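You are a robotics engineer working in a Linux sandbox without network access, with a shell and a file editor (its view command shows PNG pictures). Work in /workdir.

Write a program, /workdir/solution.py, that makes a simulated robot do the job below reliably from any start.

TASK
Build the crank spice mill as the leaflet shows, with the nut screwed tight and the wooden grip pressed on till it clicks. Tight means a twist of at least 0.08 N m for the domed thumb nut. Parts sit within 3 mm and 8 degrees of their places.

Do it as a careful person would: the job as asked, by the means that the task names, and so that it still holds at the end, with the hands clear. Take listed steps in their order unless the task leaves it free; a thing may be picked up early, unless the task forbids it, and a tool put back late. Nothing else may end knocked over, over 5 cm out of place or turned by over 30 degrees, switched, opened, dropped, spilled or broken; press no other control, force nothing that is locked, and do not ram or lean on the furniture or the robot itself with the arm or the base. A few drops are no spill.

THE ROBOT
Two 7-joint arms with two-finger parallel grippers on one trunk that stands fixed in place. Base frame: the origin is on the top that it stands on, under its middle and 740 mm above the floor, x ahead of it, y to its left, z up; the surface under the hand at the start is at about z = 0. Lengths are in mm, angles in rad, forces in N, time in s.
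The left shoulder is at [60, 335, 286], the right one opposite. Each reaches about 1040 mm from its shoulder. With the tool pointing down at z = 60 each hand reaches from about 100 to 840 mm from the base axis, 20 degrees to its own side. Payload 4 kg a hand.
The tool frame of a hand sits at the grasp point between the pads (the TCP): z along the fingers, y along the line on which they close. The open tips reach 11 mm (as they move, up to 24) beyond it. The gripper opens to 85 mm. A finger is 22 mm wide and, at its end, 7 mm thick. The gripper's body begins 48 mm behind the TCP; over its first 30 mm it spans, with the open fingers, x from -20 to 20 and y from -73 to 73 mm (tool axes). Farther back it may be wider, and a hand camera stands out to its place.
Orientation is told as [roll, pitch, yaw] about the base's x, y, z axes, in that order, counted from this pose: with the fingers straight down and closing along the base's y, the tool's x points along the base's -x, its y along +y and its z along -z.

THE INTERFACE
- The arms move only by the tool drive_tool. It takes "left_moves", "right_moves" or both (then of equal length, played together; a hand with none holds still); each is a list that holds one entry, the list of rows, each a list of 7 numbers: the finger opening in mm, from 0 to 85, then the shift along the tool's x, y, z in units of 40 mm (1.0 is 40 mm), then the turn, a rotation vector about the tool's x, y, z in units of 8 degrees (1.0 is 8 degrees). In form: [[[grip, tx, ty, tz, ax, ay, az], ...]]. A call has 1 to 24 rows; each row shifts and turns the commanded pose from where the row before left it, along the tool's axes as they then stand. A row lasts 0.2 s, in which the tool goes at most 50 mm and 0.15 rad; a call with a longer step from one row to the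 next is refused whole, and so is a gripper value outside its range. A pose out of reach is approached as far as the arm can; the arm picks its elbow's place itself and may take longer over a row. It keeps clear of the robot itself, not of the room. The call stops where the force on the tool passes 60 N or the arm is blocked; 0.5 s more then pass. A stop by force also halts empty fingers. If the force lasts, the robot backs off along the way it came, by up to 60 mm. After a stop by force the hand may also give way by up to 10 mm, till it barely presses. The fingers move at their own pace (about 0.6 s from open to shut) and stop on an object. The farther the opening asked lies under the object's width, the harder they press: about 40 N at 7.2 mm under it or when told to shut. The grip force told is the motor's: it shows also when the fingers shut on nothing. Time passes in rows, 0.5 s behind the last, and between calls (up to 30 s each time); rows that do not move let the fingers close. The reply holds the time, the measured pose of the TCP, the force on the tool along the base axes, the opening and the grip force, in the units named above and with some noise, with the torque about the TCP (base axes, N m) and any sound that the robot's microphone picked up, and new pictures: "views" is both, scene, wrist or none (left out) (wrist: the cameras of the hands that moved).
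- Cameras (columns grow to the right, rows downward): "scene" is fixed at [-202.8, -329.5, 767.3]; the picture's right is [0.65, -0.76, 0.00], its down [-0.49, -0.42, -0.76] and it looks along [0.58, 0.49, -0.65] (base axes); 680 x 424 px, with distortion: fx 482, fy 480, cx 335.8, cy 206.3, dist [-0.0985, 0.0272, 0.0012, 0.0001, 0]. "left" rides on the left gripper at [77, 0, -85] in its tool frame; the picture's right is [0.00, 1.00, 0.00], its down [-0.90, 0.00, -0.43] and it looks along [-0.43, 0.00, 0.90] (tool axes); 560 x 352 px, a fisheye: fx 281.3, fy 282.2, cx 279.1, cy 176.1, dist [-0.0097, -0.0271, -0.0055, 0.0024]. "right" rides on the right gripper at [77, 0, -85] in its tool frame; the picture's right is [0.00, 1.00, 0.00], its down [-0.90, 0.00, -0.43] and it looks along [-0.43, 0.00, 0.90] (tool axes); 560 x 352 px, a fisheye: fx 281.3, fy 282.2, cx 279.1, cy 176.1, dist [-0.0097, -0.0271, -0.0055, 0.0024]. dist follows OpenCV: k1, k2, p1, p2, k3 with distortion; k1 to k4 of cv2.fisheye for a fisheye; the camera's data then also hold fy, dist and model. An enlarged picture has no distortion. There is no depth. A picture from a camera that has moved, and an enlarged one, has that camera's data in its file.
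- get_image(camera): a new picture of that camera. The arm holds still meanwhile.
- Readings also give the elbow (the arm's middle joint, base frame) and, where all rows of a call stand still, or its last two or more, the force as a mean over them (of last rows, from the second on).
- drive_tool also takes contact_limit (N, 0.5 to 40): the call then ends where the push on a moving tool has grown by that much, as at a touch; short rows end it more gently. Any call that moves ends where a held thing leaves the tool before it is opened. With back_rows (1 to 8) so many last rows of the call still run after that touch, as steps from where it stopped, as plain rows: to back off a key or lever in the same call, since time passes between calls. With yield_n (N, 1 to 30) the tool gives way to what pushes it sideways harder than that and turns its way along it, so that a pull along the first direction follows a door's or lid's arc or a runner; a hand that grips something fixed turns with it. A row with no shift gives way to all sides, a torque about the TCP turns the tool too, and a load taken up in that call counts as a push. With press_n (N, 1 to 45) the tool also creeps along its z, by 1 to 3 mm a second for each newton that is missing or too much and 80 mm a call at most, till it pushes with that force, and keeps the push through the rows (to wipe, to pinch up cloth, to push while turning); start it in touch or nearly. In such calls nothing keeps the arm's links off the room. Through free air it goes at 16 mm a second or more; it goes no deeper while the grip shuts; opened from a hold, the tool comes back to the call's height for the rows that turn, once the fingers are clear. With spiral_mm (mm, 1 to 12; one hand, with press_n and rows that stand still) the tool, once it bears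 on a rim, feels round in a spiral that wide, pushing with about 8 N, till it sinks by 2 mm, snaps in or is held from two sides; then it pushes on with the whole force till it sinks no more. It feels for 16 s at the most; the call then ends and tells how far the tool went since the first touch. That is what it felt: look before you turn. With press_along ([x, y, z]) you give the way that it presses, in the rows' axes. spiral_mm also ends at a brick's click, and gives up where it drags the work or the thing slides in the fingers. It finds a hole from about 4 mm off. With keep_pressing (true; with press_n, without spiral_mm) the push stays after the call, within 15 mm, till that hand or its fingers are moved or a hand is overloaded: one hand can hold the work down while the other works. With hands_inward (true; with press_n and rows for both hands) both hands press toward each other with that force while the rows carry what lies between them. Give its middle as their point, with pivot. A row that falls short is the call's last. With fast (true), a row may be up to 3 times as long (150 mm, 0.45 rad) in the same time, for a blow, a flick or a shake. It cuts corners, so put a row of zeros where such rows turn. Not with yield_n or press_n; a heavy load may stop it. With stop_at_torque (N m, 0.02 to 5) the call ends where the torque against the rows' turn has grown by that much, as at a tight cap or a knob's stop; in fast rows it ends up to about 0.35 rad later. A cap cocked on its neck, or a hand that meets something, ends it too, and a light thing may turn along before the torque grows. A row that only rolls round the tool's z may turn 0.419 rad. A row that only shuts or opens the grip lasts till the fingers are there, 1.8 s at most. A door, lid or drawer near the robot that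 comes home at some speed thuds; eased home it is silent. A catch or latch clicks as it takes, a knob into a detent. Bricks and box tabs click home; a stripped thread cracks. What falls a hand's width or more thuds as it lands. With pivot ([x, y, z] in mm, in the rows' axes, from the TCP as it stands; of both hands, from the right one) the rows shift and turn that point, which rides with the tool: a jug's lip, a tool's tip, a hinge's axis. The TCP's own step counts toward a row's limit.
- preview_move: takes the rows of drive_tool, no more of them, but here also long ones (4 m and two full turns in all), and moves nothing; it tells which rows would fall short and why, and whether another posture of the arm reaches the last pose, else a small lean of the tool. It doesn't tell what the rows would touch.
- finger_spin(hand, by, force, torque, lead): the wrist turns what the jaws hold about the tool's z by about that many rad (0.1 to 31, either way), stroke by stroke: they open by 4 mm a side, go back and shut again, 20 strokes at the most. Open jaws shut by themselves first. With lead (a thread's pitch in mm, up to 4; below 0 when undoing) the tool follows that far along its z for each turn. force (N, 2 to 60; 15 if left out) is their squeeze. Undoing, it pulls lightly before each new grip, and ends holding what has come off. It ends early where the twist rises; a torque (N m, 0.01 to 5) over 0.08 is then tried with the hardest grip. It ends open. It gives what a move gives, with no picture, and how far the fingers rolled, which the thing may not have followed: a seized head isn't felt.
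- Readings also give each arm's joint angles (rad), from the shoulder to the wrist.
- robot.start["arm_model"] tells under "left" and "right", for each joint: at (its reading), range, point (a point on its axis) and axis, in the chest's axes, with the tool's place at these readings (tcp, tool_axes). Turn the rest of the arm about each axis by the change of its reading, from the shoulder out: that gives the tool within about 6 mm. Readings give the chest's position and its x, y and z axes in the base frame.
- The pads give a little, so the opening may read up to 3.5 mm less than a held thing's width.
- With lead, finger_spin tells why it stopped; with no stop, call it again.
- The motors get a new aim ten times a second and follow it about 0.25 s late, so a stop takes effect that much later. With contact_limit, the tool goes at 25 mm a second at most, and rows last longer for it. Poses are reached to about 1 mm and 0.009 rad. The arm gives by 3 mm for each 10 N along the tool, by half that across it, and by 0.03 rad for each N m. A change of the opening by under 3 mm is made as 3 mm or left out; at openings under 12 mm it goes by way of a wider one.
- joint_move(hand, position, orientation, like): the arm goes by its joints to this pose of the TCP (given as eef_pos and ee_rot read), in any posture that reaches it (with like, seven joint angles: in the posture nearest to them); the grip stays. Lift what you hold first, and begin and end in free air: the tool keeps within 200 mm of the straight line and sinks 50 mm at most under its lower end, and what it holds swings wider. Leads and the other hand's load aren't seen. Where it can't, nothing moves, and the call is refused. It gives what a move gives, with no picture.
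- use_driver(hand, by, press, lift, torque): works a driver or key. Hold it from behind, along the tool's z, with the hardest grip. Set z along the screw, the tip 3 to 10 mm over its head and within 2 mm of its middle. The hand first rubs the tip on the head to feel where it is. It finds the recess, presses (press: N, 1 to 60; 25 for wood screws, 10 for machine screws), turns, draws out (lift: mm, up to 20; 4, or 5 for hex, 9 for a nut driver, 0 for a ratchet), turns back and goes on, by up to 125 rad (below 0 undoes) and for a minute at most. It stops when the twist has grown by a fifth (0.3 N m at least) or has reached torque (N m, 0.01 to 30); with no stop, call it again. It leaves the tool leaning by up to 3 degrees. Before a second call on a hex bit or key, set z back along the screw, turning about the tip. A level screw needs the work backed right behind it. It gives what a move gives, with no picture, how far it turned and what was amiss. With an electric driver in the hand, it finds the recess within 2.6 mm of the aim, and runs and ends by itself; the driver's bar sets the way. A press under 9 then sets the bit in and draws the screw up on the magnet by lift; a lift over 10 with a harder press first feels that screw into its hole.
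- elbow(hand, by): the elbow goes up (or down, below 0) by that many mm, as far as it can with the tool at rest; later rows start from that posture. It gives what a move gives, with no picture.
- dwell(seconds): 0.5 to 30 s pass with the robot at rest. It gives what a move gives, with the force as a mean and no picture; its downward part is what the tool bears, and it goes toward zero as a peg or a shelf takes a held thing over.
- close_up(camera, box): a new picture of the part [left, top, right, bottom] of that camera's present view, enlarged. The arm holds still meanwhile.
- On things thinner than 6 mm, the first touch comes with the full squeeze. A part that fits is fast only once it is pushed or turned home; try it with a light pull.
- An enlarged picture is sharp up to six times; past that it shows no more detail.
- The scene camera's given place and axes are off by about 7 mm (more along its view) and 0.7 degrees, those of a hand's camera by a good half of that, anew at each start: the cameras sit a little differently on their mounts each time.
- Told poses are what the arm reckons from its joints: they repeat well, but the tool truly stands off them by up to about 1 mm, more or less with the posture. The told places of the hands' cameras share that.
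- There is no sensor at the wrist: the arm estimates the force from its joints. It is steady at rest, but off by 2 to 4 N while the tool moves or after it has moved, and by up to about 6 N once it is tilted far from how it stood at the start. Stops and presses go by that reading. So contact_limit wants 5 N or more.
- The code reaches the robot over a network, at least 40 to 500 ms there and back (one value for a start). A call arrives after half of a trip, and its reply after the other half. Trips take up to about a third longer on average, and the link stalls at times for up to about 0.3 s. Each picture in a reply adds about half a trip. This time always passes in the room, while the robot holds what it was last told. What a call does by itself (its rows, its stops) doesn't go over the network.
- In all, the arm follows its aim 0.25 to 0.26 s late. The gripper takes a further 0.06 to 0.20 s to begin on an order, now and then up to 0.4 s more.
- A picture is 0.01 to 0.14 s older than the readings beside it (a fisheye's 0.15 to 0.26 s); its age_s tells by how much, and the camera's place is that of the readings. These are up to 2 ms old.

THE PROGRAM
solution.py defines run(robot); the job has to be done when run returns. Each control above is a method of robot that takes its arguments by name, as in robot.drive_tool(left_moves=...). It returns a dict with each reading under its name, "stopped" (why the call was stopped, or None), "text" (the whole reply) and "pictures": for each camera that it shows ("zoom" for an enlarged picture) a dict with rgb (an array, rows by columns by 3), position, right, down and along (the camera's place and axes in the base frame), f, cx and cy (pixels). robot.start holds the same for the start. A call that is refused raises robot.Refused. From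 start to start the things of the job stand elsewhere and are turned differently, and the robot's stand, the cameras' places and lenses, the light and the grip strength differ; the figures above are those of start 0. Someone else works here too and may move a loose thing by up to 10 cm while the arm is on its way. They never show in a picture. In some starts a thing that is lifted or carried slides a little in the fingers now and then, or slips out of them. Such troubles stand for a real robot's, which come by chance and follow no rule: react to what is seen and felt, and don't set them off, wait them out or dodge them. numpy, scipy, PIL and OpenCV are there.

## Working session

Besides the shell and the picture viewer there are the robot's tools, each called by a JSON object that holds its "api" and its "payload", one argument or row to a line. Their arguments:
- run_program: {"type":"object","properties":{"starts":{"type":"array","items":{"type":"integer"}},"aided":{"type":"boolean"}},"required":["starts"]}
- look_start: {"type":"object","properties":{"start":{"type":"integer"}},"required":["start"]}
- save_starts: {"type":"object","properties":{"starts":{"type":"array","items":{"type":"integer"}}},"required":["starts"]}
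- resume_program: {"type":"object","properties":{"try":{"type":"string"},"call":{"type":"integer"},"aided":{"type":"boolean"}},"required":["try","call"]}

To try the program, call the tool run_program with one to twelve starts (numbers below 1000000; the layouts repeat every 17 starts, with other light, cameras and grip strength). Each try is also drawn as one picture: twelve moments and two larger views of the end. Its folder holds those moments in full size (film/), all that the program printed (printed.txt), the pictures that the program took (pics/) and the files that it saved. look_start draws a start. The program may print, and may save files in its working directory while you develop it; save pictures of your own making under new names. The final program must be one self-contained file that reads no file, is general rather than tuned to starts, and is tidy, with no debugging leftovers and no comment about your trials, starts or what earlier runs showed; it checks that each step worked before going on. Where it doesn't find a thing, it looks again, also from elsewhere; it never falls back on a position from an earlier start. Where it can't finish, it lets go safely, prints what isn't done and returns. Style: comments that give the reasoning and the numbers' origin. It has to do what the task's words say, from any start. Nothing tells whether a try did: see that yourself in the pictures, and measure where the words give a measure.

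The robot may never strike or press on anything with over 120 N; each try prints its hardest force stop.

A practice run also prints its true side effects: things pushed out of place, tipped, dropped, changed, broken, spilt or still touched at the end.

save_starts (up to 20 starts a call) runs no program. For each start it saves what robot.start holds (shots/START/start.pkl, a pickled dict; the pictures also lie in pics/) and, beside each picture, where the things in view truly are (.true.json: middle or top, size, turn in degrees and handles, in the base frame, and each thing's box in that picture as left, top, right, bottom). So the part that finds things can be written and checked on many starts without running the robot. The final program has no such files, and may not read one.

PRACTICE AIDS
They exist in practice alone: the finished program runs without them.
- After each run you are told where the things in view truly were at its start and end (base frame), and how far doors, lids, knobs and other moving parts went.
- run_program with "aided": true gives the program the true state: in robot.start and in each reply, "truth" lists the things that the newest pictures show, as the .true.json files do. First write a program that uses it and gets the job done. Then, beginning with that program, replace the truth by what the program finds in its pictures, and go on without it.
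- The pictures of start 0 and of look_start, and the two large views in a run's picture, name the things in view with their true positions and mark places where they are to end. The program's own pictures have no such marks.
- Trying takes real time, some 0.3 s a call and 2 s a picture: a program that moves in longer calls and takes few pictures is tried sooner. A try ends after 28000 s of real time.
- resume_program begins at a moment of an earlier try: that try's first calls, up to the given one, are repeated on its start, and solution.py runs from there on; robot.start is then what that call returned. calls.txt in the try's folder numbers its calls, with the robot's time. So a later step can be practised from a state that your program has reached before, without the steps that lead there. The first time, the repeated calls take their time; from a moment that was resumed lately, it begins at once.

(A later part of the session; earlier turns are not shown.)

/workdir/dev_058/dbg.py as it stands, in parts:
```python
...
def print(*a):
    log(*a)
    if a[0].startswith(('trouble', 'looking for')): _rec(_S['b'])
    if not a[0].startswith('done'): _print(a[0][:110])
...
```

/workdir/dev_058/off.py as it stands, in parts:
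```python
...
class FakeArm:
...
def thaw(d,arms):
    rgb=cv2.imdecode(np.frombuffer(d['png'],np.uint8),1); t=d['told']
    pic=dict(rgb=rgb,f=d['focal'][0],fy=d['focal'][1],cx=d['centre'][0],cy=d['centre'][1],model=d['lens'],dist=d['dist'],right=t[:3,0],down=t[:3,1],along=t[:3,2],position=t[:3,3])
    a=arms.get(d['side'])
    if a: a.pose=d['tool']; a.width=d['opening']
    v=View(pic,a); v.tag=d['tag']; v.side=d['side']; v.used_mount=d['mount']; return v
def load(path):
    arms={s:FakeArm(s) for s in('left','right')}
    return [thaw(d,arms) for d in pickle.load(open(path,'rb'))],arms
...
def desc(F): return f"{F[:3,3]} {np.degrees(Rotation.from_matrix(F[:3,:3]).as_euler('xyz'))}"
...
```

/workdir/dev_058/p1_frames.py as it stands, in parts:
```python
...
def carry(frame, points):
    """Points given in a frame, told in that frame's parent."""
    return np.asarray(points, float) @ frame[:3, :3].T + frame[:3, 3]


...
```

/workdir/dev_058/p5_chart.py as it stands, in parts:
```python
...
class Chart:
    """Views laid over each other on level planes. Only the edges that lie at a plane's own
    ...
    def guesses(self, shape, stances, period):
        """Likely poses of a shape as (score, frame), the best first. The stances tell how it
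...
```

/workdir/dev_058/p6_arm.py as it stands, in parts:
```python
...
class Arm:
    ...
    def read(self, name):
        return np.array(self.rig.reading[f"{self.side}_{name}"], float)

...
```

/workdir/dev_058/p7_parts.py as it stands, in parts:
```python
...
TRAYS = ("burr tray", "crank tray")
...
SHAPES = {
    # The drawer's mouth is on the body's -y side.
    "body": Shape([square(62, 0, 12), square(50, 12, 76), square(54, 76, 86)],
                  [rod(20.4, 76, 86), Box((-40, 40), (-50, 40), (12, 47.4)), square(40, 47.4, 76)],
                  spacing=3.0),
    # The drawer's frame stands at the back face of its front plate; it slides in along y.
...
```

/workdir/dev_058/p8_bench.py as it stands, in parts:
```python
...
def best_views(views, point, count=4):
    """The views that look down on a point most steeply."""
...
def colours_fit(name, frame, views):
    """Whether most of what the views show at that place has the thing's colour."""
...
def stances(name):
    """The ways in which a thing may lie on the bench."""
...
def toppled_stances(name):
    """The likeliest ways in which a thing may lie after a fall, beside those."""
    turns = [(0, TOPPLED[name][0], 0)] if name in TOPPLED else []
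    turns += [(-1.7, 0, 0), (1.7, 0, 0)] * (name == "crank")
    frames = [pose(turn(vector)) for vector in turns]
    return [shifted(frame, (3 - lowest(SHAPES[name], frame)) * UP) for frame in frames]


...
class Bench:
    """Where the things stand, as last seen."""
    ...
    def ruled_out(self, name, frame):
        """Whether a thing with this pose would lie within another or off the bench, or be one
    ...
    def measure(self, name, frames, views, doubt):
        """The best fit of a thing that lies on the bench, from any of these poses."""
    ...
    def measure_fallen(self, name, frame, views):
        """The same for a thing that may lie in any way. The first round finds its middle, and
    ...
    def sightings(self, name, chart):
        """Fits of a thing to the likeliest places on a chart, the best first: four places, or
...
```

```bash
cd /workdir; cat dev/p5*.py dev/p4*.py; cat dev/dbg.py; cat /tmp/col.py; cat dev/off.py; cat /tmp/sub.py
```

```text
# ======================================================================================
# Searching the bench for a shape
# ======================================================================================

def blank_out(mask, view, points):
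    """Set a view's mask to 0 on the patch that these points span."""
    cv2.fillConvexPoly(mask, cv2.convexHull(view.project(points).astype(np.int32)), 0)


def clear_pixels(view):
    """1 where a view shows the room, 0 outside its field and on its own gripper."""
    if not hasattr(view, "clear"):
        grid = np.stack(np.meshgrid(*map(np.arange, view.size)), axis=-1)
        view.clear = view.shows(grid, 4).astype(np.float32)
        for block in gripper(view.opening)[3:] if view.arm else ():
            blank_out(view.clear, view, carry(view.tool, block.surface(20.0)))
        view.clear = cv2.erode(view.clear, np.ones((9, 9)))
    return view.clear


class Chart:
    """Views laid over each other on level planes. Only the edges that lie at a plane's own
    height fall together there, so matching a thing plane by plane also tests its height."""

    CELL = 1.5  # mm; about what a pixel spans from the height of the survey
    RISE = 4.0  # mm between planes
    TOP = 90.0  # higher edges lie too near the cameras to be in several views
    MESH = 8  # the lens model is worked out for every eighth cell, and interpolated

    def __init__(self, views, low, high, floor=0.0, screens=()):
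        """Heights count from `floor`. What the screens (clouds of points) hide is left out."""
        self.views, self.low, self.floor = list(views), np.array(low, float), floor
        knots = [np.arange(a, b, self.CELL * self.MESH) + self.CELL * (self.MESH - 1) / 2
                 for a, b in zip(low, high)]
        x, y = np.meshgrid(*knots)
        self.mesh = np.stack([x, y, np.full(x.shape, floor)], axis=-1)
        self.planes, self.masks = {}, [clear_pixels(view).copy() for view in views]
        for (view, mask), cloud in itertools.product(zip(views, self.masks), screens):
            if cloud[:, 2].max() > floor + 5:
                blank_out(mask, view, cloud[cloud[:, 2] > floor + 5])

    def plane(self, height):
        """The edges on a plane, as two channels: the cosine and sine of twice the heading
        of the step across them, which makes light-to-dark and dark-to-light the same."""
        if height not in self.planes:
            edges, weights = 0, 0
            for view, mask in zip(self.views, self.masks):
                sight = view.camera[:3, 3] - self.mesh - height * UP
                steep = unit(sight)[..., 2:] ** 4  # slanting views blur and hide more
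                fine = cv2.resize(np.concatenate([view.project(self.mesh + height * UP), steep], -1)
                                  .astype(np.float32), None, fx=self.MESH, fy=self.MESH)
                weight = sample(mask, fine) * fine[..., 2]
                image = sample(tones(view), fine)
                dx, dy = (cv2.Sobel(image, -1, *order, scale=1 / 8) for order in ((1, 0), (0, 1)))
                mean = np.full((1, 3), 1 / 3)
                cos, sin = cv2.transform(dx * dx - dy * dy, mean), cv2.transform(2 * dx * dy, mean)
                gain = weight / (cv2.magnitude(cos, sin) + 0.025 ** 2)
                edges, weights = edges + cv2.merge([cos * gain, sin * gain]), weights + weight
            self.planes[height] = edges / (weights[..., None] + 0.02)
        return self.planes[height]

    def guesses(self, shape, stances, period):
        """Likely poses of a shape as (score, frame), the best first. The stances tell how it
        may lie on the bench; it looks the same after a turn by `period` (0 if it is round)."""
        pool = int(np.clip(shape.reach / 22, 1, 3))  # large things are sought on coarser cells
        cell, margin = pool * self.CELL, int(shape.reach / (pool * self.CELL)) + 1

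        @functools.cache
        def pooled(height):
            small = cv2.resize(self.plane(height), None, fx=1 / pool, fy=1 / pool,
                               interpolation=cv2.INTER_AREA)
            return [np.pad(channel, margin) for channel in cv2.split(small)]

        def scores(frame):
            edges = shape.edges(carry(inverse(frame), 600 * UP))
            points, directions = carry(frame, edges[:, :3]), edges[:, 3:] @ frame[:3, :3].T
            lying = np.flatnonzero((np.abs(directions[:, 2]) < 0.92) & (points[:, 2] < self.TOP))
            lying = lying[::len(lying) // 90 + 1]
            total = 0
            for point, direction in zip(points[lying], directions[lying]):
                cos, sin = pooled(round(point[2] / self.RISE) * self.RISE)
                column, row = np.round(point[:2] / cell).astype(int) + margin
                window = np.s_[row:row + len(cos) - 2 * margin,
                               column:column + len(cos[0]) - 2 * margin]
                twice = 2 * heading(direction) + np.pi
                total += cv2.addWeighted(cos[window], np.cos(twice), sin[window], np.sin(twice), 0)
            return total / len(lying)

        tried = [pose(about_z(yaw)) @ shifted(stance, carry(stance, shape.middle) * [-1, -1, 0])
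                 for stance in stances for yaw in np.arange(0, period or 0.01, 2.5 / margin)]
        best, which = -1, 0
        for k, score in enumerate(map(scores, tried)):
            best, which = np.maximum(score, best), np.where(score > best, k, which)
        peaks = np.argwhere((best >= cv2.dilate(best, np.ones((7, 7)))) & (best > 0.1))
        for row, column in sorted(peaks, key=lambda peak: -best[tuple(peak)])[:150]:
            place = self.low + np.array([column, row]) * cell + (cell - self.CELL) / 2
            yield best[row, column], shifted(tried[which[row, column]], [*place, self.floor])

# ======================================================================================
# Fitting a shape to the edges in pictures
# ======================================================================================

SLIDE, TILT, SWIVEL = (0, 1), (3, 4), (5,)  # freedoms by their index: three shifts, three turns
VIEW_SLACK = 0.35  # mm by which single views may disagree, as the told poses are a little off
COMPASS = np.arange(12) * np.pi / 12
MOUNT_SWAY = (5, 5, 5, 0.01, 0.01, 0.01)  # a hand camera's told place is off by 4 mm, 0.4 degrees


def tones(view):
    """The picture on a scale on which edges are about as strong in shade as in light."""
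    if not hasattr(view, "tones"):
        view.tones = np.log(view.rgb.astype(np.float32) + 25)
    return view.tones


def visible_edges(shape, frame, view, others=()):
    """Points and directions (base frame) of the shape's edges that the view shows."""
    eye = view.camera[:3, 3]
    edges = shape.edges(carry(inverse(frame), eye))
    points, directions = carry(frame, edges[:, :3]), edges[:, 3:] @ frame[:3, :3].T
    keep = view.shows(view.project(points), 4)
    keep &= np.linalg.norm(np.cross(directions, unit(points - eye)), axis=1) > 0.2
    if view.arm:
        local = carry(inverse(view.tool), points)
        for block in gripper(view.opening)[3:]:
            keep &= ~block.crossed(local, view.arm.mount[:3, 3])
    for other, place in others:
        into = inverse(place)
        keep &= ~other.hides(carry(into, points), carry(into, eye))
    return points[keep], directions[keep]


class Edges:
    """The steps in brightness or colour that a view shows across a set of model edges."""

    def __init__(self, view, points, directions, span):
        self.view, self.points = view, points
        pixels = view.project(points)
        along = unit(view.project(points + 0.2 * directions) - pixels)
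        across = along[:, ::-1] * [1, -1]
        # How many pixels an edge moves across itself for a mm along each base axis.
        self.rate = np.stack([np.sum((view.project(points + axis) - pixels) * across, axis=1)
                              for axis in np.eye(3) * 0.1], axis=1) / 0.1
        self.scale = np.linalg.norm(self.rate, axis=1) + 1e-6
        self.rate /= self.scale[:, None]
        self.across = across
        reach = int(np.clip(span * np.median(self.scale), 4, 70)) + 3
        steps = np.arange(-reach, reach + 1)
        lines = pixels[:, None] + steps[None, :, None] * across[:, None]
        profile = sum(sample(tones(view), lines + side * along[:, None]) for side in (-2, 0, 2)) / 3
        slope = cv2.sepFilter2D(profile, -1, np.array([-1, -2, 0, 2, 1]) / 8, np.ones(1))
        strength = np.sqrt(np.mean(slope ** 2, axis=2)) * view.shows(lines)
        before, middle, after = strength[:, 1:-3], strength[:, 2:-2], strength[:, 3:-1]
        peak = (middle > before) & (middle >= after)
        fine = 0.5 * (before - after) / np.minimum(before - 2 * middle + after, -1e-9)
        self.offsets = (steps[2:-2] + np.where(peak, fine, 0)) / self.scale[:, None]
        # Grain and wood figure stay near 0.005 a pixel; real edges reach 0.03 and more.
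        self.weights = peak * middle ** 2 / (middle ** 2 + 0.016 ** 2)

    def rates(self, pivot, axes):
        """How far each edge moves across itself for a shift along, and a turn about, the axes."""
        return np.hstack([self.rate @ axes, np.cross(self.points - pivot, self.rate) @ axes])

    def match(self, moved, width):
        """For edges moved across by so many mm: the gap to the likeliest step, and its weight."""
        width = np.maximum(width, 0.7 / self.scale)[:, None]
        gaps = self.offsets - moved[:, None]
        likely = self.weights * np.exp(-0.5 * (gaps / width) ** 2)
        best = np.arange(len(gaps)), likely.argmax(axis=1)
        return gaps[best], likely[best]

    def share(self, weights):
        """The share of the edges that is borne out, in the direction where that is least:
        the long lines of a rim or of the wood's figure don't pass for a whole thing."""
        facing = (self.across @ [np.cos(COMPASS), np.sin(COMPASS)]) ** 2 + 0.02
        return np.min(weights @ facing / (facing.sum(axis=0) + 2))  # a few points prove little


class Fit:
    """A shape's fitted pose, with the share of its edges that each view bears out."""

    def __init__(self, frame, shares, counts):
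        self.frame, self.shares = frame, np.array(shares)
        self.count = int(np.sum(counts))
        self.share = float(np.average(shares, weights=np.add(counts, 1e-6))) if shares else 0.0


def share_of(found):
    return found.share


def fit(shape, frame, views, free, doubt=2.0, others=(), axes=None, sway=None, calibrate=()):
    """Move a shape from a pose that is some `doubt` mm off until its edges meet those in the
    views. `free` lists the freedoms, along and about `axes` (the base's if left out); `sway`
    tells how far each may be expected to go (mm or rad). The camera mounts of the arms in
    `calibrate` are fitted as well."""
    axes = np.eye(3) if axes is None else axes
    free = list(free)
    sway = np.array([20, 20, 20, 0.5, 0.5, 1.0] if sway is None else sway, float)[free]
    # The unknowns: the freedoms, six for each mount, and a small shift of each view.
    mounts = {arm: len(free) + 6 * k + np.arange(6) for k, arm in enumerate(calibrate)}
    kept = len(free) + 6 * len(mounts)
    stiffness = np.concatenate([sway, np.tile(MOUNT_SWAY, len(mounts)),
                                np.full(3 * len(views), VIEW_SLACK)]) ** -2.0
    total = np.zeros(len(stiffness))
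    widths = [max(doubt * 0.55 ** k, shape.grain) for k in range(9)
              if doubt * 0.55 ** (k - 1) > shape.grain] + [shape.grain]
    shares, counts = [], []
    for width in widths:
        pivot = carry(frame, shape.middle)
        sets = []
        for k, view in enumerate(views):
            points, directions = visible_edges(shape, frame, view, others)
            if len(points) < 6:
                continue
            edges = Edges(view, points, directions, 3.5 * width + 1)
            effect = np.zeros((len(points), len(stiffness)))
            effect[:, :len(free)] = edges.rates(pivot, axes)[:, free]
            if view.arm in mounts:
                effect[:, mounts[view.arm]] = -edges.rates(view.camera[:3, 3], view.camera[:3, :3])
            effect[:, kept + 3 * k:kept + 3 * k + 3] = edges.rate * (len(views) > 1)
            sets.append((edges, effect))
        taken = total * (np.arange(len(total)) < kept)  # what frame and mounts already hold
        for _ in range(6):
            normal, pull = np.diag(stiffness), -stiffness * total
            shares, counts = [], []
            for edges, effect in sets:
                gaps, weights = edges.match(effect @ (total - taken), width)
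                shares.append(edges.share(weights))
                counts.append(len(weights))
                # Neighbouring points share their errors: about four count as one.
                weights = weights / (4 * np.maximum(width, 0.7 / edges.scale) ** 2)
                normal = normal + effect.T @ (effect * weights[:, None])
                pull = pull + effect.T @ (gaps * weights)
            total = total + np.linalg.solve(normal, pull)
        change, step = total - taken, np.zeros(6)
        step[free] = change[:len(free)]
        frame = pose(turn(axes @ step[3:]), pivot + axes @ step[:3]) @ shifted(frame, -pivot)
        for arm, columns in mounts.items():
            arm.mount = arm.mount @ pose(turn(change[columns[3:]]), change[columns[:3]])
    return Fit(frame, shares, counts)



# ---- development hooks (not part of the final file)
import pickle, traceback, time as _time, base64
np.set_printoptions(suppress=True, precision=2, linewidth=200)
RESUME = None
#RESUME#
_S = dict(calls=0, views=[], fits={}, tag='', b=None, t0=_time.time())
_NAMES = {id(s): n for n, s in SHAPES.items()} | {id(TIP): 'TIP', id(CRANK_END): 'CRANK_END'}
def desc(F): return f"{np.round(F[:3,3],1)}{np.round(np.degrees(Rotation.from_matrix(F[:3,:3]).as_euler('xyz')),1)}"
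_print = print; _LOG = open('log.txt', 'w')
def log(*a): _print(f"[{_S['calls']} v{len(_S['views'])} {_S['b'].rig.reading['time']:.0f}s]", *a, file=_LOG, flush=True)
def print(*a):
    log(*a)
    if a[0].startswith(('trouble', 'looking for')): _rec(_S['b'])
    if not a[0].startswith('done'): _print(a[0][:110])
def hook(cls, name, after=None, before=None):
    old = getattr(cls, name)
    def new(self, *a, **k):
        tag = _S['tag']; _S['tag'] = name
        if before: before(self, *a, **k)
        try: r = old(self, *a, **k)
        finally: _S['tag'] = tag
        if after: after(r, self, *a, **k)
        return r
    setattr(cls, name, new)
_call = Rig.call
def call(self, control, **k):
    r = _call(self, control, **k)
    if 'heard' in r['text']: log('HEARD', [l for l in r['text'].splitlines() if 'heard' in l])
    if 'leant' in r['text']: log('LEANT', [l for l in r['text'].splitlines() if 'leant' in l], [desc(a.pose) for a in self.arms])
    if r['stopped'] and 'changed by as much' not in r['stopped']: log('STOP', control, r['stopped'][:200])
    if control == 'finger_spin': a = getattr(self, k['hand']); log('spin', r['fingers rolled'], r.get('strokes'), desc(a.pose), a.width, J(a))
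< truncated lines 276-288 >
...d): return lambda self, *a: (lambda v: v if hasattr(v, 'no') else _keep(v))(old(self, *a))
    setattr(Arm, _n, _mk(getattr(Arm, _n)))
_fit = fit
def fit(shape, frame, views, free, doubt=2.0, others=(), *a, **k):
    f = _fit(shape, frame, views, free, doubt, others, *a, **k); _S['last'] = f
    for v in views:
        if hasattr(v, 'no') and v.lens is None and f.share >= _S['fits'].get(v.no, dict(share=-1))['share']:
            _S['fits'][v.no] = dict(share=f.share, shares=f.shares, name=_NAMES.get(id(shape)), start=frame, frame=f.frame, others=[(_NAMES.get(id(s)), p) for s, p in others])
    return f
def best(): f = _S['fits'].get(len(_S['views']) - 1); return f"{np.round(f['shares'],2)} {desc(f['frame'])}" if f else ''
_LONG = {'body': 'mill body', 'drawer': 'grounds drawer', 'spindle': 'burr spindle', 'hopper': 'brass hopper', 'cover': 'hopper cover', 'collar': 'spacer collar', 'crank': 'crank arm', 'nut': 'domed thumb nut', 'grip': 'crank grip'}
def T(name, F=None):
    t = _S.get('truth', {}).get(_LONG.get(name, name))
    if not t: return ''
    F = _S['b'].places.get(name) if F is None else F
    return f" TRUE d{np.round(np.array(t['centre']) - carry(F, SHAPES[name].middle), 1)} yaw {t['yaw']:.0f} tilt {t['tilt']}" if F is not None else f" TRUE {t['centre']}"
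def J(a): return np.round(a.read('joint angles') * a.mirror, 1)
hook(Finder, 'survey', lambda r, s: [log('  ', n, desc(F)) for n, F in s.places.items()] + [log('mount', a.side, desc(inverse(NOMINAL_MOUNT) @ a.mount)) for a in s.rig.arms])
hook(Finder, 'inspect', lambda r, s, name, frame, *a: log('inspect', _S['views'][-1]['side'], name, r, best(), T(name, _S['fits'].get(len(_S['views']) - 1, dict(frame=frame))['frame'])))
hook(Finder, 'overlook'); hook(Finder, 'seek', before=lambda s, n, near=None: log('seek', n))
hook(Finder, 'shows_mouth', lambda r, s, f: log('mouth', r, desc(f)))
hook(Builder, 'choose_site', lambda r, s: log('site', desc(r[0]), r[1]))
hook(Handler, 'grasp', lambda r, s, name, arm, g, o: log('held', name, 'w', arm.width, best(), 'J', J(arm), T(name, arm.load.frame)), lambda s, name, arm, g, o: log('grasp', name, arm.side, 'cost', round(g.cost, 2), desc(s.places[name] @ g.tool), 'open', o, 'strain', round(arm.strain(s.places[name] @ g.tool), 2)))
def _pre(s): _S['hold'] = s.hold
hook(Load, 'check', lambda r, s: log('check', s.name, np.round(_S['fits'][len(_S['views']) - 1]['share'], 2), 'SLID ' + desc(inverse(s.taken) @ s.hold) if s.hold is not s.taken else '', T(s.name, s.frame)), _pre)
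hook(Handler, 'lower', lambda r, s, arm, *a, **k: log('lower', r, desc(arm.load.frame), 'F', arm.read('force')))
hook(Handler, 'release', before=lambda s, arm: log('release', arm.load.name, desc(arm.load.frame), 'J', J(arm)))
hook(Builder, 'sight_entry', lambda r, s, *a: log('entry', best(), T('crank' if a[0].load.name == 'grip' else 'spindle' if 'spindle' in s.built and a[0].load.name != 'hopper' else 'body')))
hook(Builder, 'sight_body'); hook(Builder, 'sight_crank', lambda r, s, *a, **k: log('crank', best(), T('crank'), T('nut'), T('grip')))
hook(Builder, 'sight_drawer', lambda r, s: log('drawer', r, best(), T('drawer')))
hook(Arm, 'jaws', lambda r, s, o: o == 0 and _S['tag'] == 'press_grip_on' and log('pliers', s.width, s.read('force'), desc(s.pose)))
hook(Builder, 'press_grip_on')
def _rec(s):
    log('   at', ' < '.join(f'{f.name}' for f in traceback.extract_tb(__import__('sys').exc_info()[2])[::-1] if f.name != 'new'), [(a.side, desc(a.pose), a.width) for a in s.rig.arms])
    for a in s.rig.arms:
        if a.load: log('   load', a.load.name, desc(a.load.frame), T(a.load.name, a.load.frame))
hook(Arm, 'swing', lambda r, s, g: log('swung', s.side, J(s)))
def _arr(s, goal, stopped):
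    d, a = gap(s.pose, goal)
    if stopped or d > 13 or a > .06: log('SHORT', s.side, J(s), 'model', np.round(s.posture(s.pose)[0], 1), 'goal', desc(goal), np.round(s.posture(goal)[0], 1), ' | '.join(l for l in s.rig.reading['text'].splitlines() if not l.startswith(('left_', 'right_', 'chest')))[:500])
hook(Arm, 'arrived', before=_arr)
def _snap(s, step):
    k = _S['step'] = _S.get('step', -1) + 1
    log('STEP', k, f"real {_time.time() - _S['t0']:.0f}s")
    if not any(a.load for a in s.rig.arms):
        pickle.dump(dict(step=k, call=_S['calls'], places=s.places, built=s.built, site=getattr(s, 'site', None), middle=s.middle, arms={a.side: dict(mount=a.mount, aim=a.aim, opening=a.opening, park=s.parks.get(a)) for a in s.rig.arms}), open(f'state{k}.pkl', 'wb'))
hook(Builder, 'attempt', before=_snap)
SHIFTS = {}
#SHIFTS#
def _shift(s, step):
    k = _S.get('step', -1) + 1
    if k == SHIFTS.get('end'): raise KeyboardInterrupt
    if k in SHIFTS and not _S.get('skip'):
        d = SHIFTS[k]; a = _S['rng'].uniform(0, 6.28)
        s.note('body', pose(about_z(d / 300 * _S['rng'].choice([-1, 1])) @ s.body[:3, :3], s.body[:3, 3] + d * level(a))); log('SHIFTED', d, desc(s.body))
hook(Builder, 'attempt', before=_shift)
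def _miss(s, arm):
    if SHIFTS.pop('miss', 0):
        s.rig.call('finger_spin', hand=arm.side, by=7., force=15, torque=.15, lead=.8); arm.aim, arm.opening = arm.pose, arm.width
        arm.go(shifted(arm.aim, 30 * UP), rest=1); log('MISS')
hook(Builder, 'tighten', before=_miss)
_way = drawer_way
def drawer_way(side): return [shifted(f, 4.5 * UP * bool(SHIFTS.get('high'))) for f in _way(side)]
hook(Builder, 'sight_drawer', before=lambda s: SHIFTS.pop('high', 0))
_grasps = grasps
def grasps(name, toppled=False):
    g = _grasps(name, toppled)
    return [x for x in g if x.width < 5] if name == 'drawer' and SHIFTS.get('wall') else g
hook(Handler, 'grasp', lambda r, s, name, *a: name == 'drawer' and SHIFTS.pop('wall', 0))
_dip = Builder.dip_in
def dip_in(s, arm, entry):
    e = SHIFTS.get('ring', (0, 0, 0)); h = level(heading(arm.aim[:3, 0])); hold = arm.load.hold
    if e == 'any': a = _S['rng'].uniform(0, 6.28); e = (2 * np.cos(a), np.sin(a), _S['rng'].uniform(-1, 1))
    arm.load.hold = inverse(arm.pose) @ shifted(arm.load.frame, -(e[0] * h + e[1] * np.cross(UP, h) + e[2] * UP))
    try: _dip(s, arm, entry)
    finally: log('dipped', np.round(e, 1), desc(arm.load.frame), 'F', arm.read('force'), 'body', desc(s.body)); arm.load.hold = hold
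Builder.dip_in = dip_in
def _fail(s, *a):
    if SHIFTS.get('fail', 0) > 0: SHIFTS['fail'] -= 1; raise Trouble('failed on purpose')
hook(Builder, 'sight_entry', before=_fail)
hook(Mover, 'park', lambda r, s, arm: arm.load and log('berth', arm.side, desc(arm.pose), J(arm)))
DROPS = 0
#DROPS#
_go = Arm.go
def go(self, *goals, **k):
    load = self.load
    if load and load.name in _S['drops'] and any(f.name in ('put_on', 'enter_drawer') for f in traceback.extract_stack()[-5:]) and traceback.extract_stack()[-2].name == 'cross':
        rows = self.rows_to(list(goals), 35., .13); rng = _S['rng']
        if len(rows) > 4:
            _S['drops'].remove(load.name); n = int(rng.integers(2, min(len(rows), 24) + 1)); rows = rows[:n]
            for row, _ in rows[-2:]: row[0] = min(85., load.width + 14)
            self.rig.call('drive_tool', **{self.side + '_moves': [[r for r, _ in rows]]}); self.aim = rows[-1][1]; self.jaws(0)
            log('DROPPED', load.name, desc(load.frame), T(load.name, load.frame))
            raise Trouble('dropped on purpose')
    return _go(self, *goals, **k)
Arm.go = go
_round = Finder.seek_round
def seek_round(self, name, spot):
    _S['rounds'] = _S.get('rounds', 0) + 1
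    if DROPS and _S['rounds'] > 5: raise KeyboardInterrupt
    log('round', name, spot, T(name)); r = _round(self, name, spot)
    if r: _S['rounds'] = 0
    return r
Finder.seek_round = seek_round
_init = Builder.__init__
def init(self, robot):
    if RESUME:
        robot.start['arm_model'] = {s: dict(point=[[60, 335 * k, 0]], axis=[[0, 0, -k]]) for s, k in (('left', 1), ('right', -1))}
        robot.start['pictures'] = {s: robot.get_image(camera=s)['pictures'][s] for s in ('left', 'right')}
    _init(self, robot); _S['b'] = self
    _S['rng'] = np.random.default_rng(int(robot.start['pictures']['left']['rgb'].sum()))
    _S['drops'] = list(DROPS) if isinstance(DROPS, list) else list(_S['rng'].permutation(['drawer', *SEATS])[:DROPS])
    if DROPS: log('drops', _S['drops'])
    if RESUME:
        st = pickle.loads(base64.b64decode(RESUME)); _S['calls'] = st['call'] + 2; _S['skip'] = st['step']
        self.places.update(st['places']); self.built.extend(st['built']); self.site = st['site']; self.middle = st['middle']
        for a in self.rig.arms:
            d = st['arms'][a.side]; a.mount, a.aim, a.opening = d['mount'], d['aim'], d['opening']; self.parks[a] = d['park']
            if SHIFTS.get('later'): a.aim, a.opening = a.pose, a.width
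        for n, at in SHIFTS.get('upset', {}).items(): self.bench.upset.add(n); self.places[n] = pose(None, at)
        old = self.attempt
        def attempt(step):
            if _S['skip'] > 0: _S['skip'] -= 1; _S['step'] = _S.get('step', -1) + 1; return True
            return old(step)
        self.attempt = attempt
Builder.__init__ = init
class Proxy:
    def __init__(s, r): s.r = r; s.start = r.start; s.Refused = r.Refused
    def __getattr__(s, n):
        def f(**k):
            _S['calls'] += 1; r = getattr(s.r, n)(**k)
            if r.get('truth'): _S['truth'] = {t['name']: t for t in (r['truth']['things'] if isinstance(r['truth'], dict) else r['truth'])}
            return r
        return f
_run = run
def run(robot):
    try: _run(Proxy(robot))
    except KeyboardInterrupt: _print('gave up seeking')
    except Exception: traceback.print_exc(file=__import__('sys').stdout)
    finally: pickle.dump(_S['views'], open('D.pkl', 'wb')); pickle.dump(_S['fits'], open('F.pkl', 'wb'))
exec(open('/workdir/dev/off.py').read())
run='/workdir/runs/059_start138'
D=pickle.load(open(run+'/D.pkl','rb'))
arms={s:FakeArm(s) for s in('left','right')}
V=[thaw(D[j],arms) for j in (96,97)]; V[0].arm.mount=D[96]['mount']; print([d['tag'] for d in D[95:99]])
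b=Bench(); b.places=dict(D[97]['places']); b.upset.add('collar'); spot=np.array([398,-231.,0])
known=[carry(f,SHAPES[o].cloud) for o,f in b.places.items() if o not in('collar',*TRAYS)]
ch=Chart(V,spot[:2]-230,spot[:2]+230,0.,known); sh=SHAPES['collar']
for st,p in((stances('collar'),0),(toppled_stances('collar'),2*np.pi)):
    print([(round(s,2),carry(f,sh.middle)[:2].round().tolist()) for s,f in ch.guesses(sh,st,p)][:8])
print([(round(s.share,2),carry(s.frame,sh.middle).round().tolist()) for s in b.sightings('collar',ch)])
ims=[]
for v in V:
    q=v.project(np.array([399,-305,13.])).astype(int); ims.append(cv2.resize(v.rgb[max(0,q[1]-40):q[1]+40,q[0]-40:q[0]+40,::-1],(300,300)))
mont(ims,'/tmp/a.png',2,300)
"""offline helpers"""
import sys,pickle,os,time,glob,json,types
sys.path.insert(0,'/workdir/dev')
from mont import mont
for _f in sorted(glob.glob('/workdir/dev/p[0-9]*_*.py')): exec(compile(open(_f).read(),_f,'exec'))
np.set_printoptions(suppress=True,precision=2,linewidth=200)
class FakeArm:
    def __init__(s,side): s.side=side; s.mount=NOMINAL_MOUNT.copy()
def thaw(d,arms):
    rgb=cv2.imdecode(np.frombuffer(d['png'],np.uint8),1); t=d['told']
    pic=dict(rgb=rgb,f=d['focal'][0],fy=d['focal'][1],cx=d['centre'][0],cy=d['centre'][1],model=d['lens'],dist=d['dist'],right=t[:3,0],down=t[:3,1],along=t[:3,2],position=t[:3,3])
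    a=arms.get(d['side'])
    if a: a.pose=d['tool']; a.width=d['opening']
    v=View(pic,a); v.tag=d['tag']; v.side=d['side']; v.used_mount=d['mount']; return v
def load(path):
    arms={s:FakeArm(s) for s in('left','right')}
    return [thaw(d,arms) for d in pickle.load(open(path,'rb'))],arms
def overlay(v,shape,frame,others=(),gamma=.7,im=None,col=(0,255,0)):
    if im is None: im=np.uint8(255*(v.rgb[:,:,::-1]/255.)**gamma).copy()
    p,d=visible_edges(shape,frame,v,others)
    for q in v.project(p): cv2.circle(im,tuple(np.int32(q*16)),14,col,-1,cv2.LINE_AA,4)
    return im
def section(v,frame,rr,zz,s=12,gamma=.7,step=5):
    """picture warped onto the plane through the frame's z axis that faces the camera (or a given heading)"""
    e=carry(inverse(frame),v.camera[:3,3]); side=level(heading(e)+np.pi/2)
    return plane(v,frame,np.zeros(3),side,UP,(-rr,rr),zz,s,gamma,step)
def plane(v,frame,o,a,b,ar,br,s=12,gamma=.7,step=5):
    A,B=np.meshgrid(np.arange(ar[0],ar[1],1/s),np.arange(br[1],br[0],-1/s))
    im=sample(v.rgb,v.project(carry(frame,np.array(o)+A[...,None]*np.array(a)+B[...,None]*np.array(b))))[:,:,::-1]
    im=np.uint8(255*(im/255.)**gamma).copy()
    for x in range(int(np.ceil(ar[0]/step)*step),int(ar[1]),step):
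        c=int(round((x-ar[0])*s)); im[::3,c]=(0,255,0) if x%(2*step) else (255,255,0)
        if x%(2*step)==0: cv2.putText(im,str(x),(c+2,12),0,.42,(0,0,255),1)
    for y in range(int(np.ceil(br[0]/step)*step),int(br[1]),step):
        r=min(im.shape[0]-1,int(round((br[1]-y)*s))); im[r,::3]=(0,255,0) if y%(2*step) else (255,255,0)
        if y%(2*step)==0: cv2.putText(im,str(y),(2,r-2),0,.42,(0,0,255),1)
    return im
def hcat(ims):
    h=max(i.shape[0] for i in ims); return np.hstack([np.pad(i,((0,h-i.shape[0]),(0,4),(0,0))) for i in ims])
def vcat(ims):
    w=max(i.shape[1] for i in ims); return np.vstack([np.pad(i,((0,4),(0,w-i.shape[1]),(0,0))) for i in ims])
def desc(F): return f"{F[:3,3]} {np.degrees(Rotation.from_matrix(F[:3,:3]).as_euler('xyz'))}"
def load2(run):
    V,arms=load(sorted(glob.glob(f'/workdir/runs/{run}*'))[-1]+'/D.pkl')
    for v in V:
        if v.arm: v.arm.mount=v.used_mount
    return V,arms
NAMES={'body':'mill body','drawer':'grounds drawer','ring burr':'ring burr','spindle':'burr spindle','hopper':'brass hopper','cover':'hopper cover','collar':'spacer collar','setting ring':'setting ring','crank':'crank arm','nut':'domed thumb nut','grip':'crank grip','burr tray':'burr tray','crank tray':'crank tray','leaflet':'leaflet'}
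def true_frame(name,t):
    R=about_z(np.radians(t['yaw'])); sh=SHAPES[name]
    return pose(R,np.array(t['centre'])-R@sh.middle)
def survey_data(s):
    d=glob.glob(f'/workdir/runs/0[12]*_start{s}')[0]; V,arms=load(d+'/D.pkl'); T=pickle.load(open(d+'/T.pkl','rb'))
    from layouts import truths
    T={**{k:v for k,v in truths(s%17).items()},**T}
    return V,arms,{n:T[k] for n,k in NAMES.items()}
def calibrated(s):
    V,arms,T=survey_data(s); M=pickle.load(open('/workdir/dev/M.pkl','rb'))[s]
    for k,a in arms.items(): a.mount=M[k]
    return V,arms,T
import os
def sub(f,a,b,n=1):
    f=[x for x in os.listdir('/workdir/dev') if x.startswith(f)][0]; f='/workdir/dev/'+f
    s=open(f).read(); assert s.count(a)>=1,(f,a); assert n==0 or s.count(a)==1,('many',f,a); open(f,'w').write(s.replace(a,b))

def block(f, first, after, new):
    f='/workdir/dev/'+[x for x in os.listdir('/workdir/dev') if x.startswith(f)][0]
    a=open(f).read(); i=a.index(first); j=a.index(after,i) if after else len(a)
    open(f,'w').write(a[:i]+new+a[j:])
```

```bash
cd /workdir; cat > /tmp/col2.py <<'E'
exec(open('/workdir/dev/off.py').read())
run='/workdir/runs/059_start138'
D=pickle.load(open(run+'/D.pkl','rb'))
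arms={s:FakeArm(s) for s in('left','right')}
print([(j,d['tag'],d['side']) for j,d in enumerate(D)][90:])
for js in ((96,97),(98,99),(100,101),(102,103),(104,105)):
    if max(js)>=len(D) or D[js[0]]['tag']!='overlook' or D[js[1]]['tag']!='overlook': continue
    V=[thaw(D[j],arms) for j in js]; V[0].arm.mount=D[js[0]]['mount']
    b=Bench(); b.places=dict(D[js[1]]['places']); b.upset.add('collar')
    spot=np.array([398,-231.,0])
    known=[carry(f,SHAPES[o].cloud) for o,f in b.places.items() if o not in('collar',*TRAYS)]
    ch=Chart(V,spot[:2]-230,spot[:2]+230,0.,known); sh=SHAPES['collar']
    print(js)
    for st,p in((stances('collar'),0),(toppled_stances('collar'),2*np.pi)):
        G=list(ch.guesses(sh,st,p))
        print([(round(s,2),carry(f,sh.middle)[:2].round().tolist()) for s,f in G][:6])
        for k,(s,f) in enumerate(G):
            if np.hypot(*(carry(f,sh.middle)[:2]-[399,-305]))<9:
                views=best_views(ch.views,carry(f,sh.middle))
                print('  true rank',k,round(s,2),desc(f),'col',colours_fit('collar',f,views),'ruled',b.ruled_out('collar',f),b.measure('collar',[f],views,4.).share, b.measure_fallen('collar',f,views).share)
    print([(round(s.share,2),carry(s.frame,sh.middle).round().tolist()) for s in b.sightings('collar',ch)])
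E
OMP_NUM_THREADS=1 python3 /tmp/col2.py
```

```text
[(90, 'grasp', 'right'), (91, 'inspect', 'right'), (92, 'inspect', 'right'), (93, 'inspect', 'right'), (94, 'inspect', 'right'), (95, 'inspect', 'right'), (96, 'overlook', 'right'), (97, 'overlook', 'right'), (98, 'inspect', 'right'), (99, 'inspect', 'right'), (100, 'inspect', 'right'), (101, 'inspect', 'left'), (102, 'inspect', 'left'), (103, 'inspect', 'left'), (104, 'inspect', 'right'), (105, 'inspect', 'right'), (106, 'inspect', 'right'), (107, 'inspect', 'right'), (108, 'inspect', 'right'), (109, 'inspect', 'right'), (110, 'inspect', 'right'), (111, 'inspect', 'right'), (112, 'inspect', 'right'), (113, 'overlook', 'right'), (114, 'overlook', 'right'), (115, 'inspect', 'right'), (116, 'inspect', 'right'), (117, 'inspect', 'right'), (118, 'overlook', 'right'), (119, 'overlook', 'right'), (120, 'inspect', 'left'), (121, 'inspect', 'left'), (122, 'inspect', 'left'), (123, 'inspect', 'right'), (124, 'inspect', 'right'), (125, 'inspect', 'right'), (126, 'inspect', 'left'), (127, 'inspect', 'left'), (128, 'inspect', 'left'), (129, 'inspect', 'left'), (130, 'inspect', 'left'), (131, 'inspect', 'left'), (132, 'overlook', 'left'), (133, 'overlook', 'left'), (134, 'inspect', 'right'), (135, 'inspect', 'right'), (136, 'inspect', 'right'), (137, 'inspect', 'left'), (138, 'inspect', 'left'), (139, 'inspect', 'left'), (140, 'overlook', 'left'), (141, 'overlook', 'left'), (142, 'inspect', 'left'), (143, 'inspect', 'left'), (144, 'inspect', 'left'), (145, 'inspect', 'right'), (146, 'inspect', 'right'), (147, 'inspect', 'right')]
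(96, 97)
[(np.float32(0.33), [400.0, -304.0]), (np.float32(0.28), [546.0, -436.0]), (np.float32(0.25), [272.0, -10.0]), (np.float32(0.25), [258.0, -22.0]), (np.float32(0.25), [406.0, -384.0]), (np.float32(0.23), [546.0, -311.0])]
  true rank 0 0.33 [ 400.4 -303.5    3. ] [0. 0. 0.] col True ruled False 0.3346860934340193 0.45864175265331547
[(np.float32(0.72), [531.0, -294.0]), (np.float32(0.69), [531.0, -305.0]), (np.float32(0.67), [508.0, -239.0]), (np.float32(0.66), [426.0, -239.0]), (np.float32(0.65), [494.0, -239.0]), (np.float32(0.65), [328.0, -239.0])]
  true rank 146 0.35 [ 388.63 -306.74   12.  ] [ -0.    89.95 -12.13] col True ruled False 0.38704389092614505 0.4592291925990243
[(0.29, [531.0, -304.0, 12.0]), (0.24, [531.0, -295.0, 12.0]), (0.27, [511.0, -238.0, 12.0]), (0.28, [325.0, -237.0, 12.0]), (0.25, [427.0, -237.0, 12.0]), (0.23, [489.0, -237.0, 12.0]), (0.2, [358.0, -237.0, 12.0]), (0.18, [449.0, -237.0, 12.0]), (0.15, [227.0, -296.0, 12.0]), (0.14, [226.0, -289.0, 12.0])]
```

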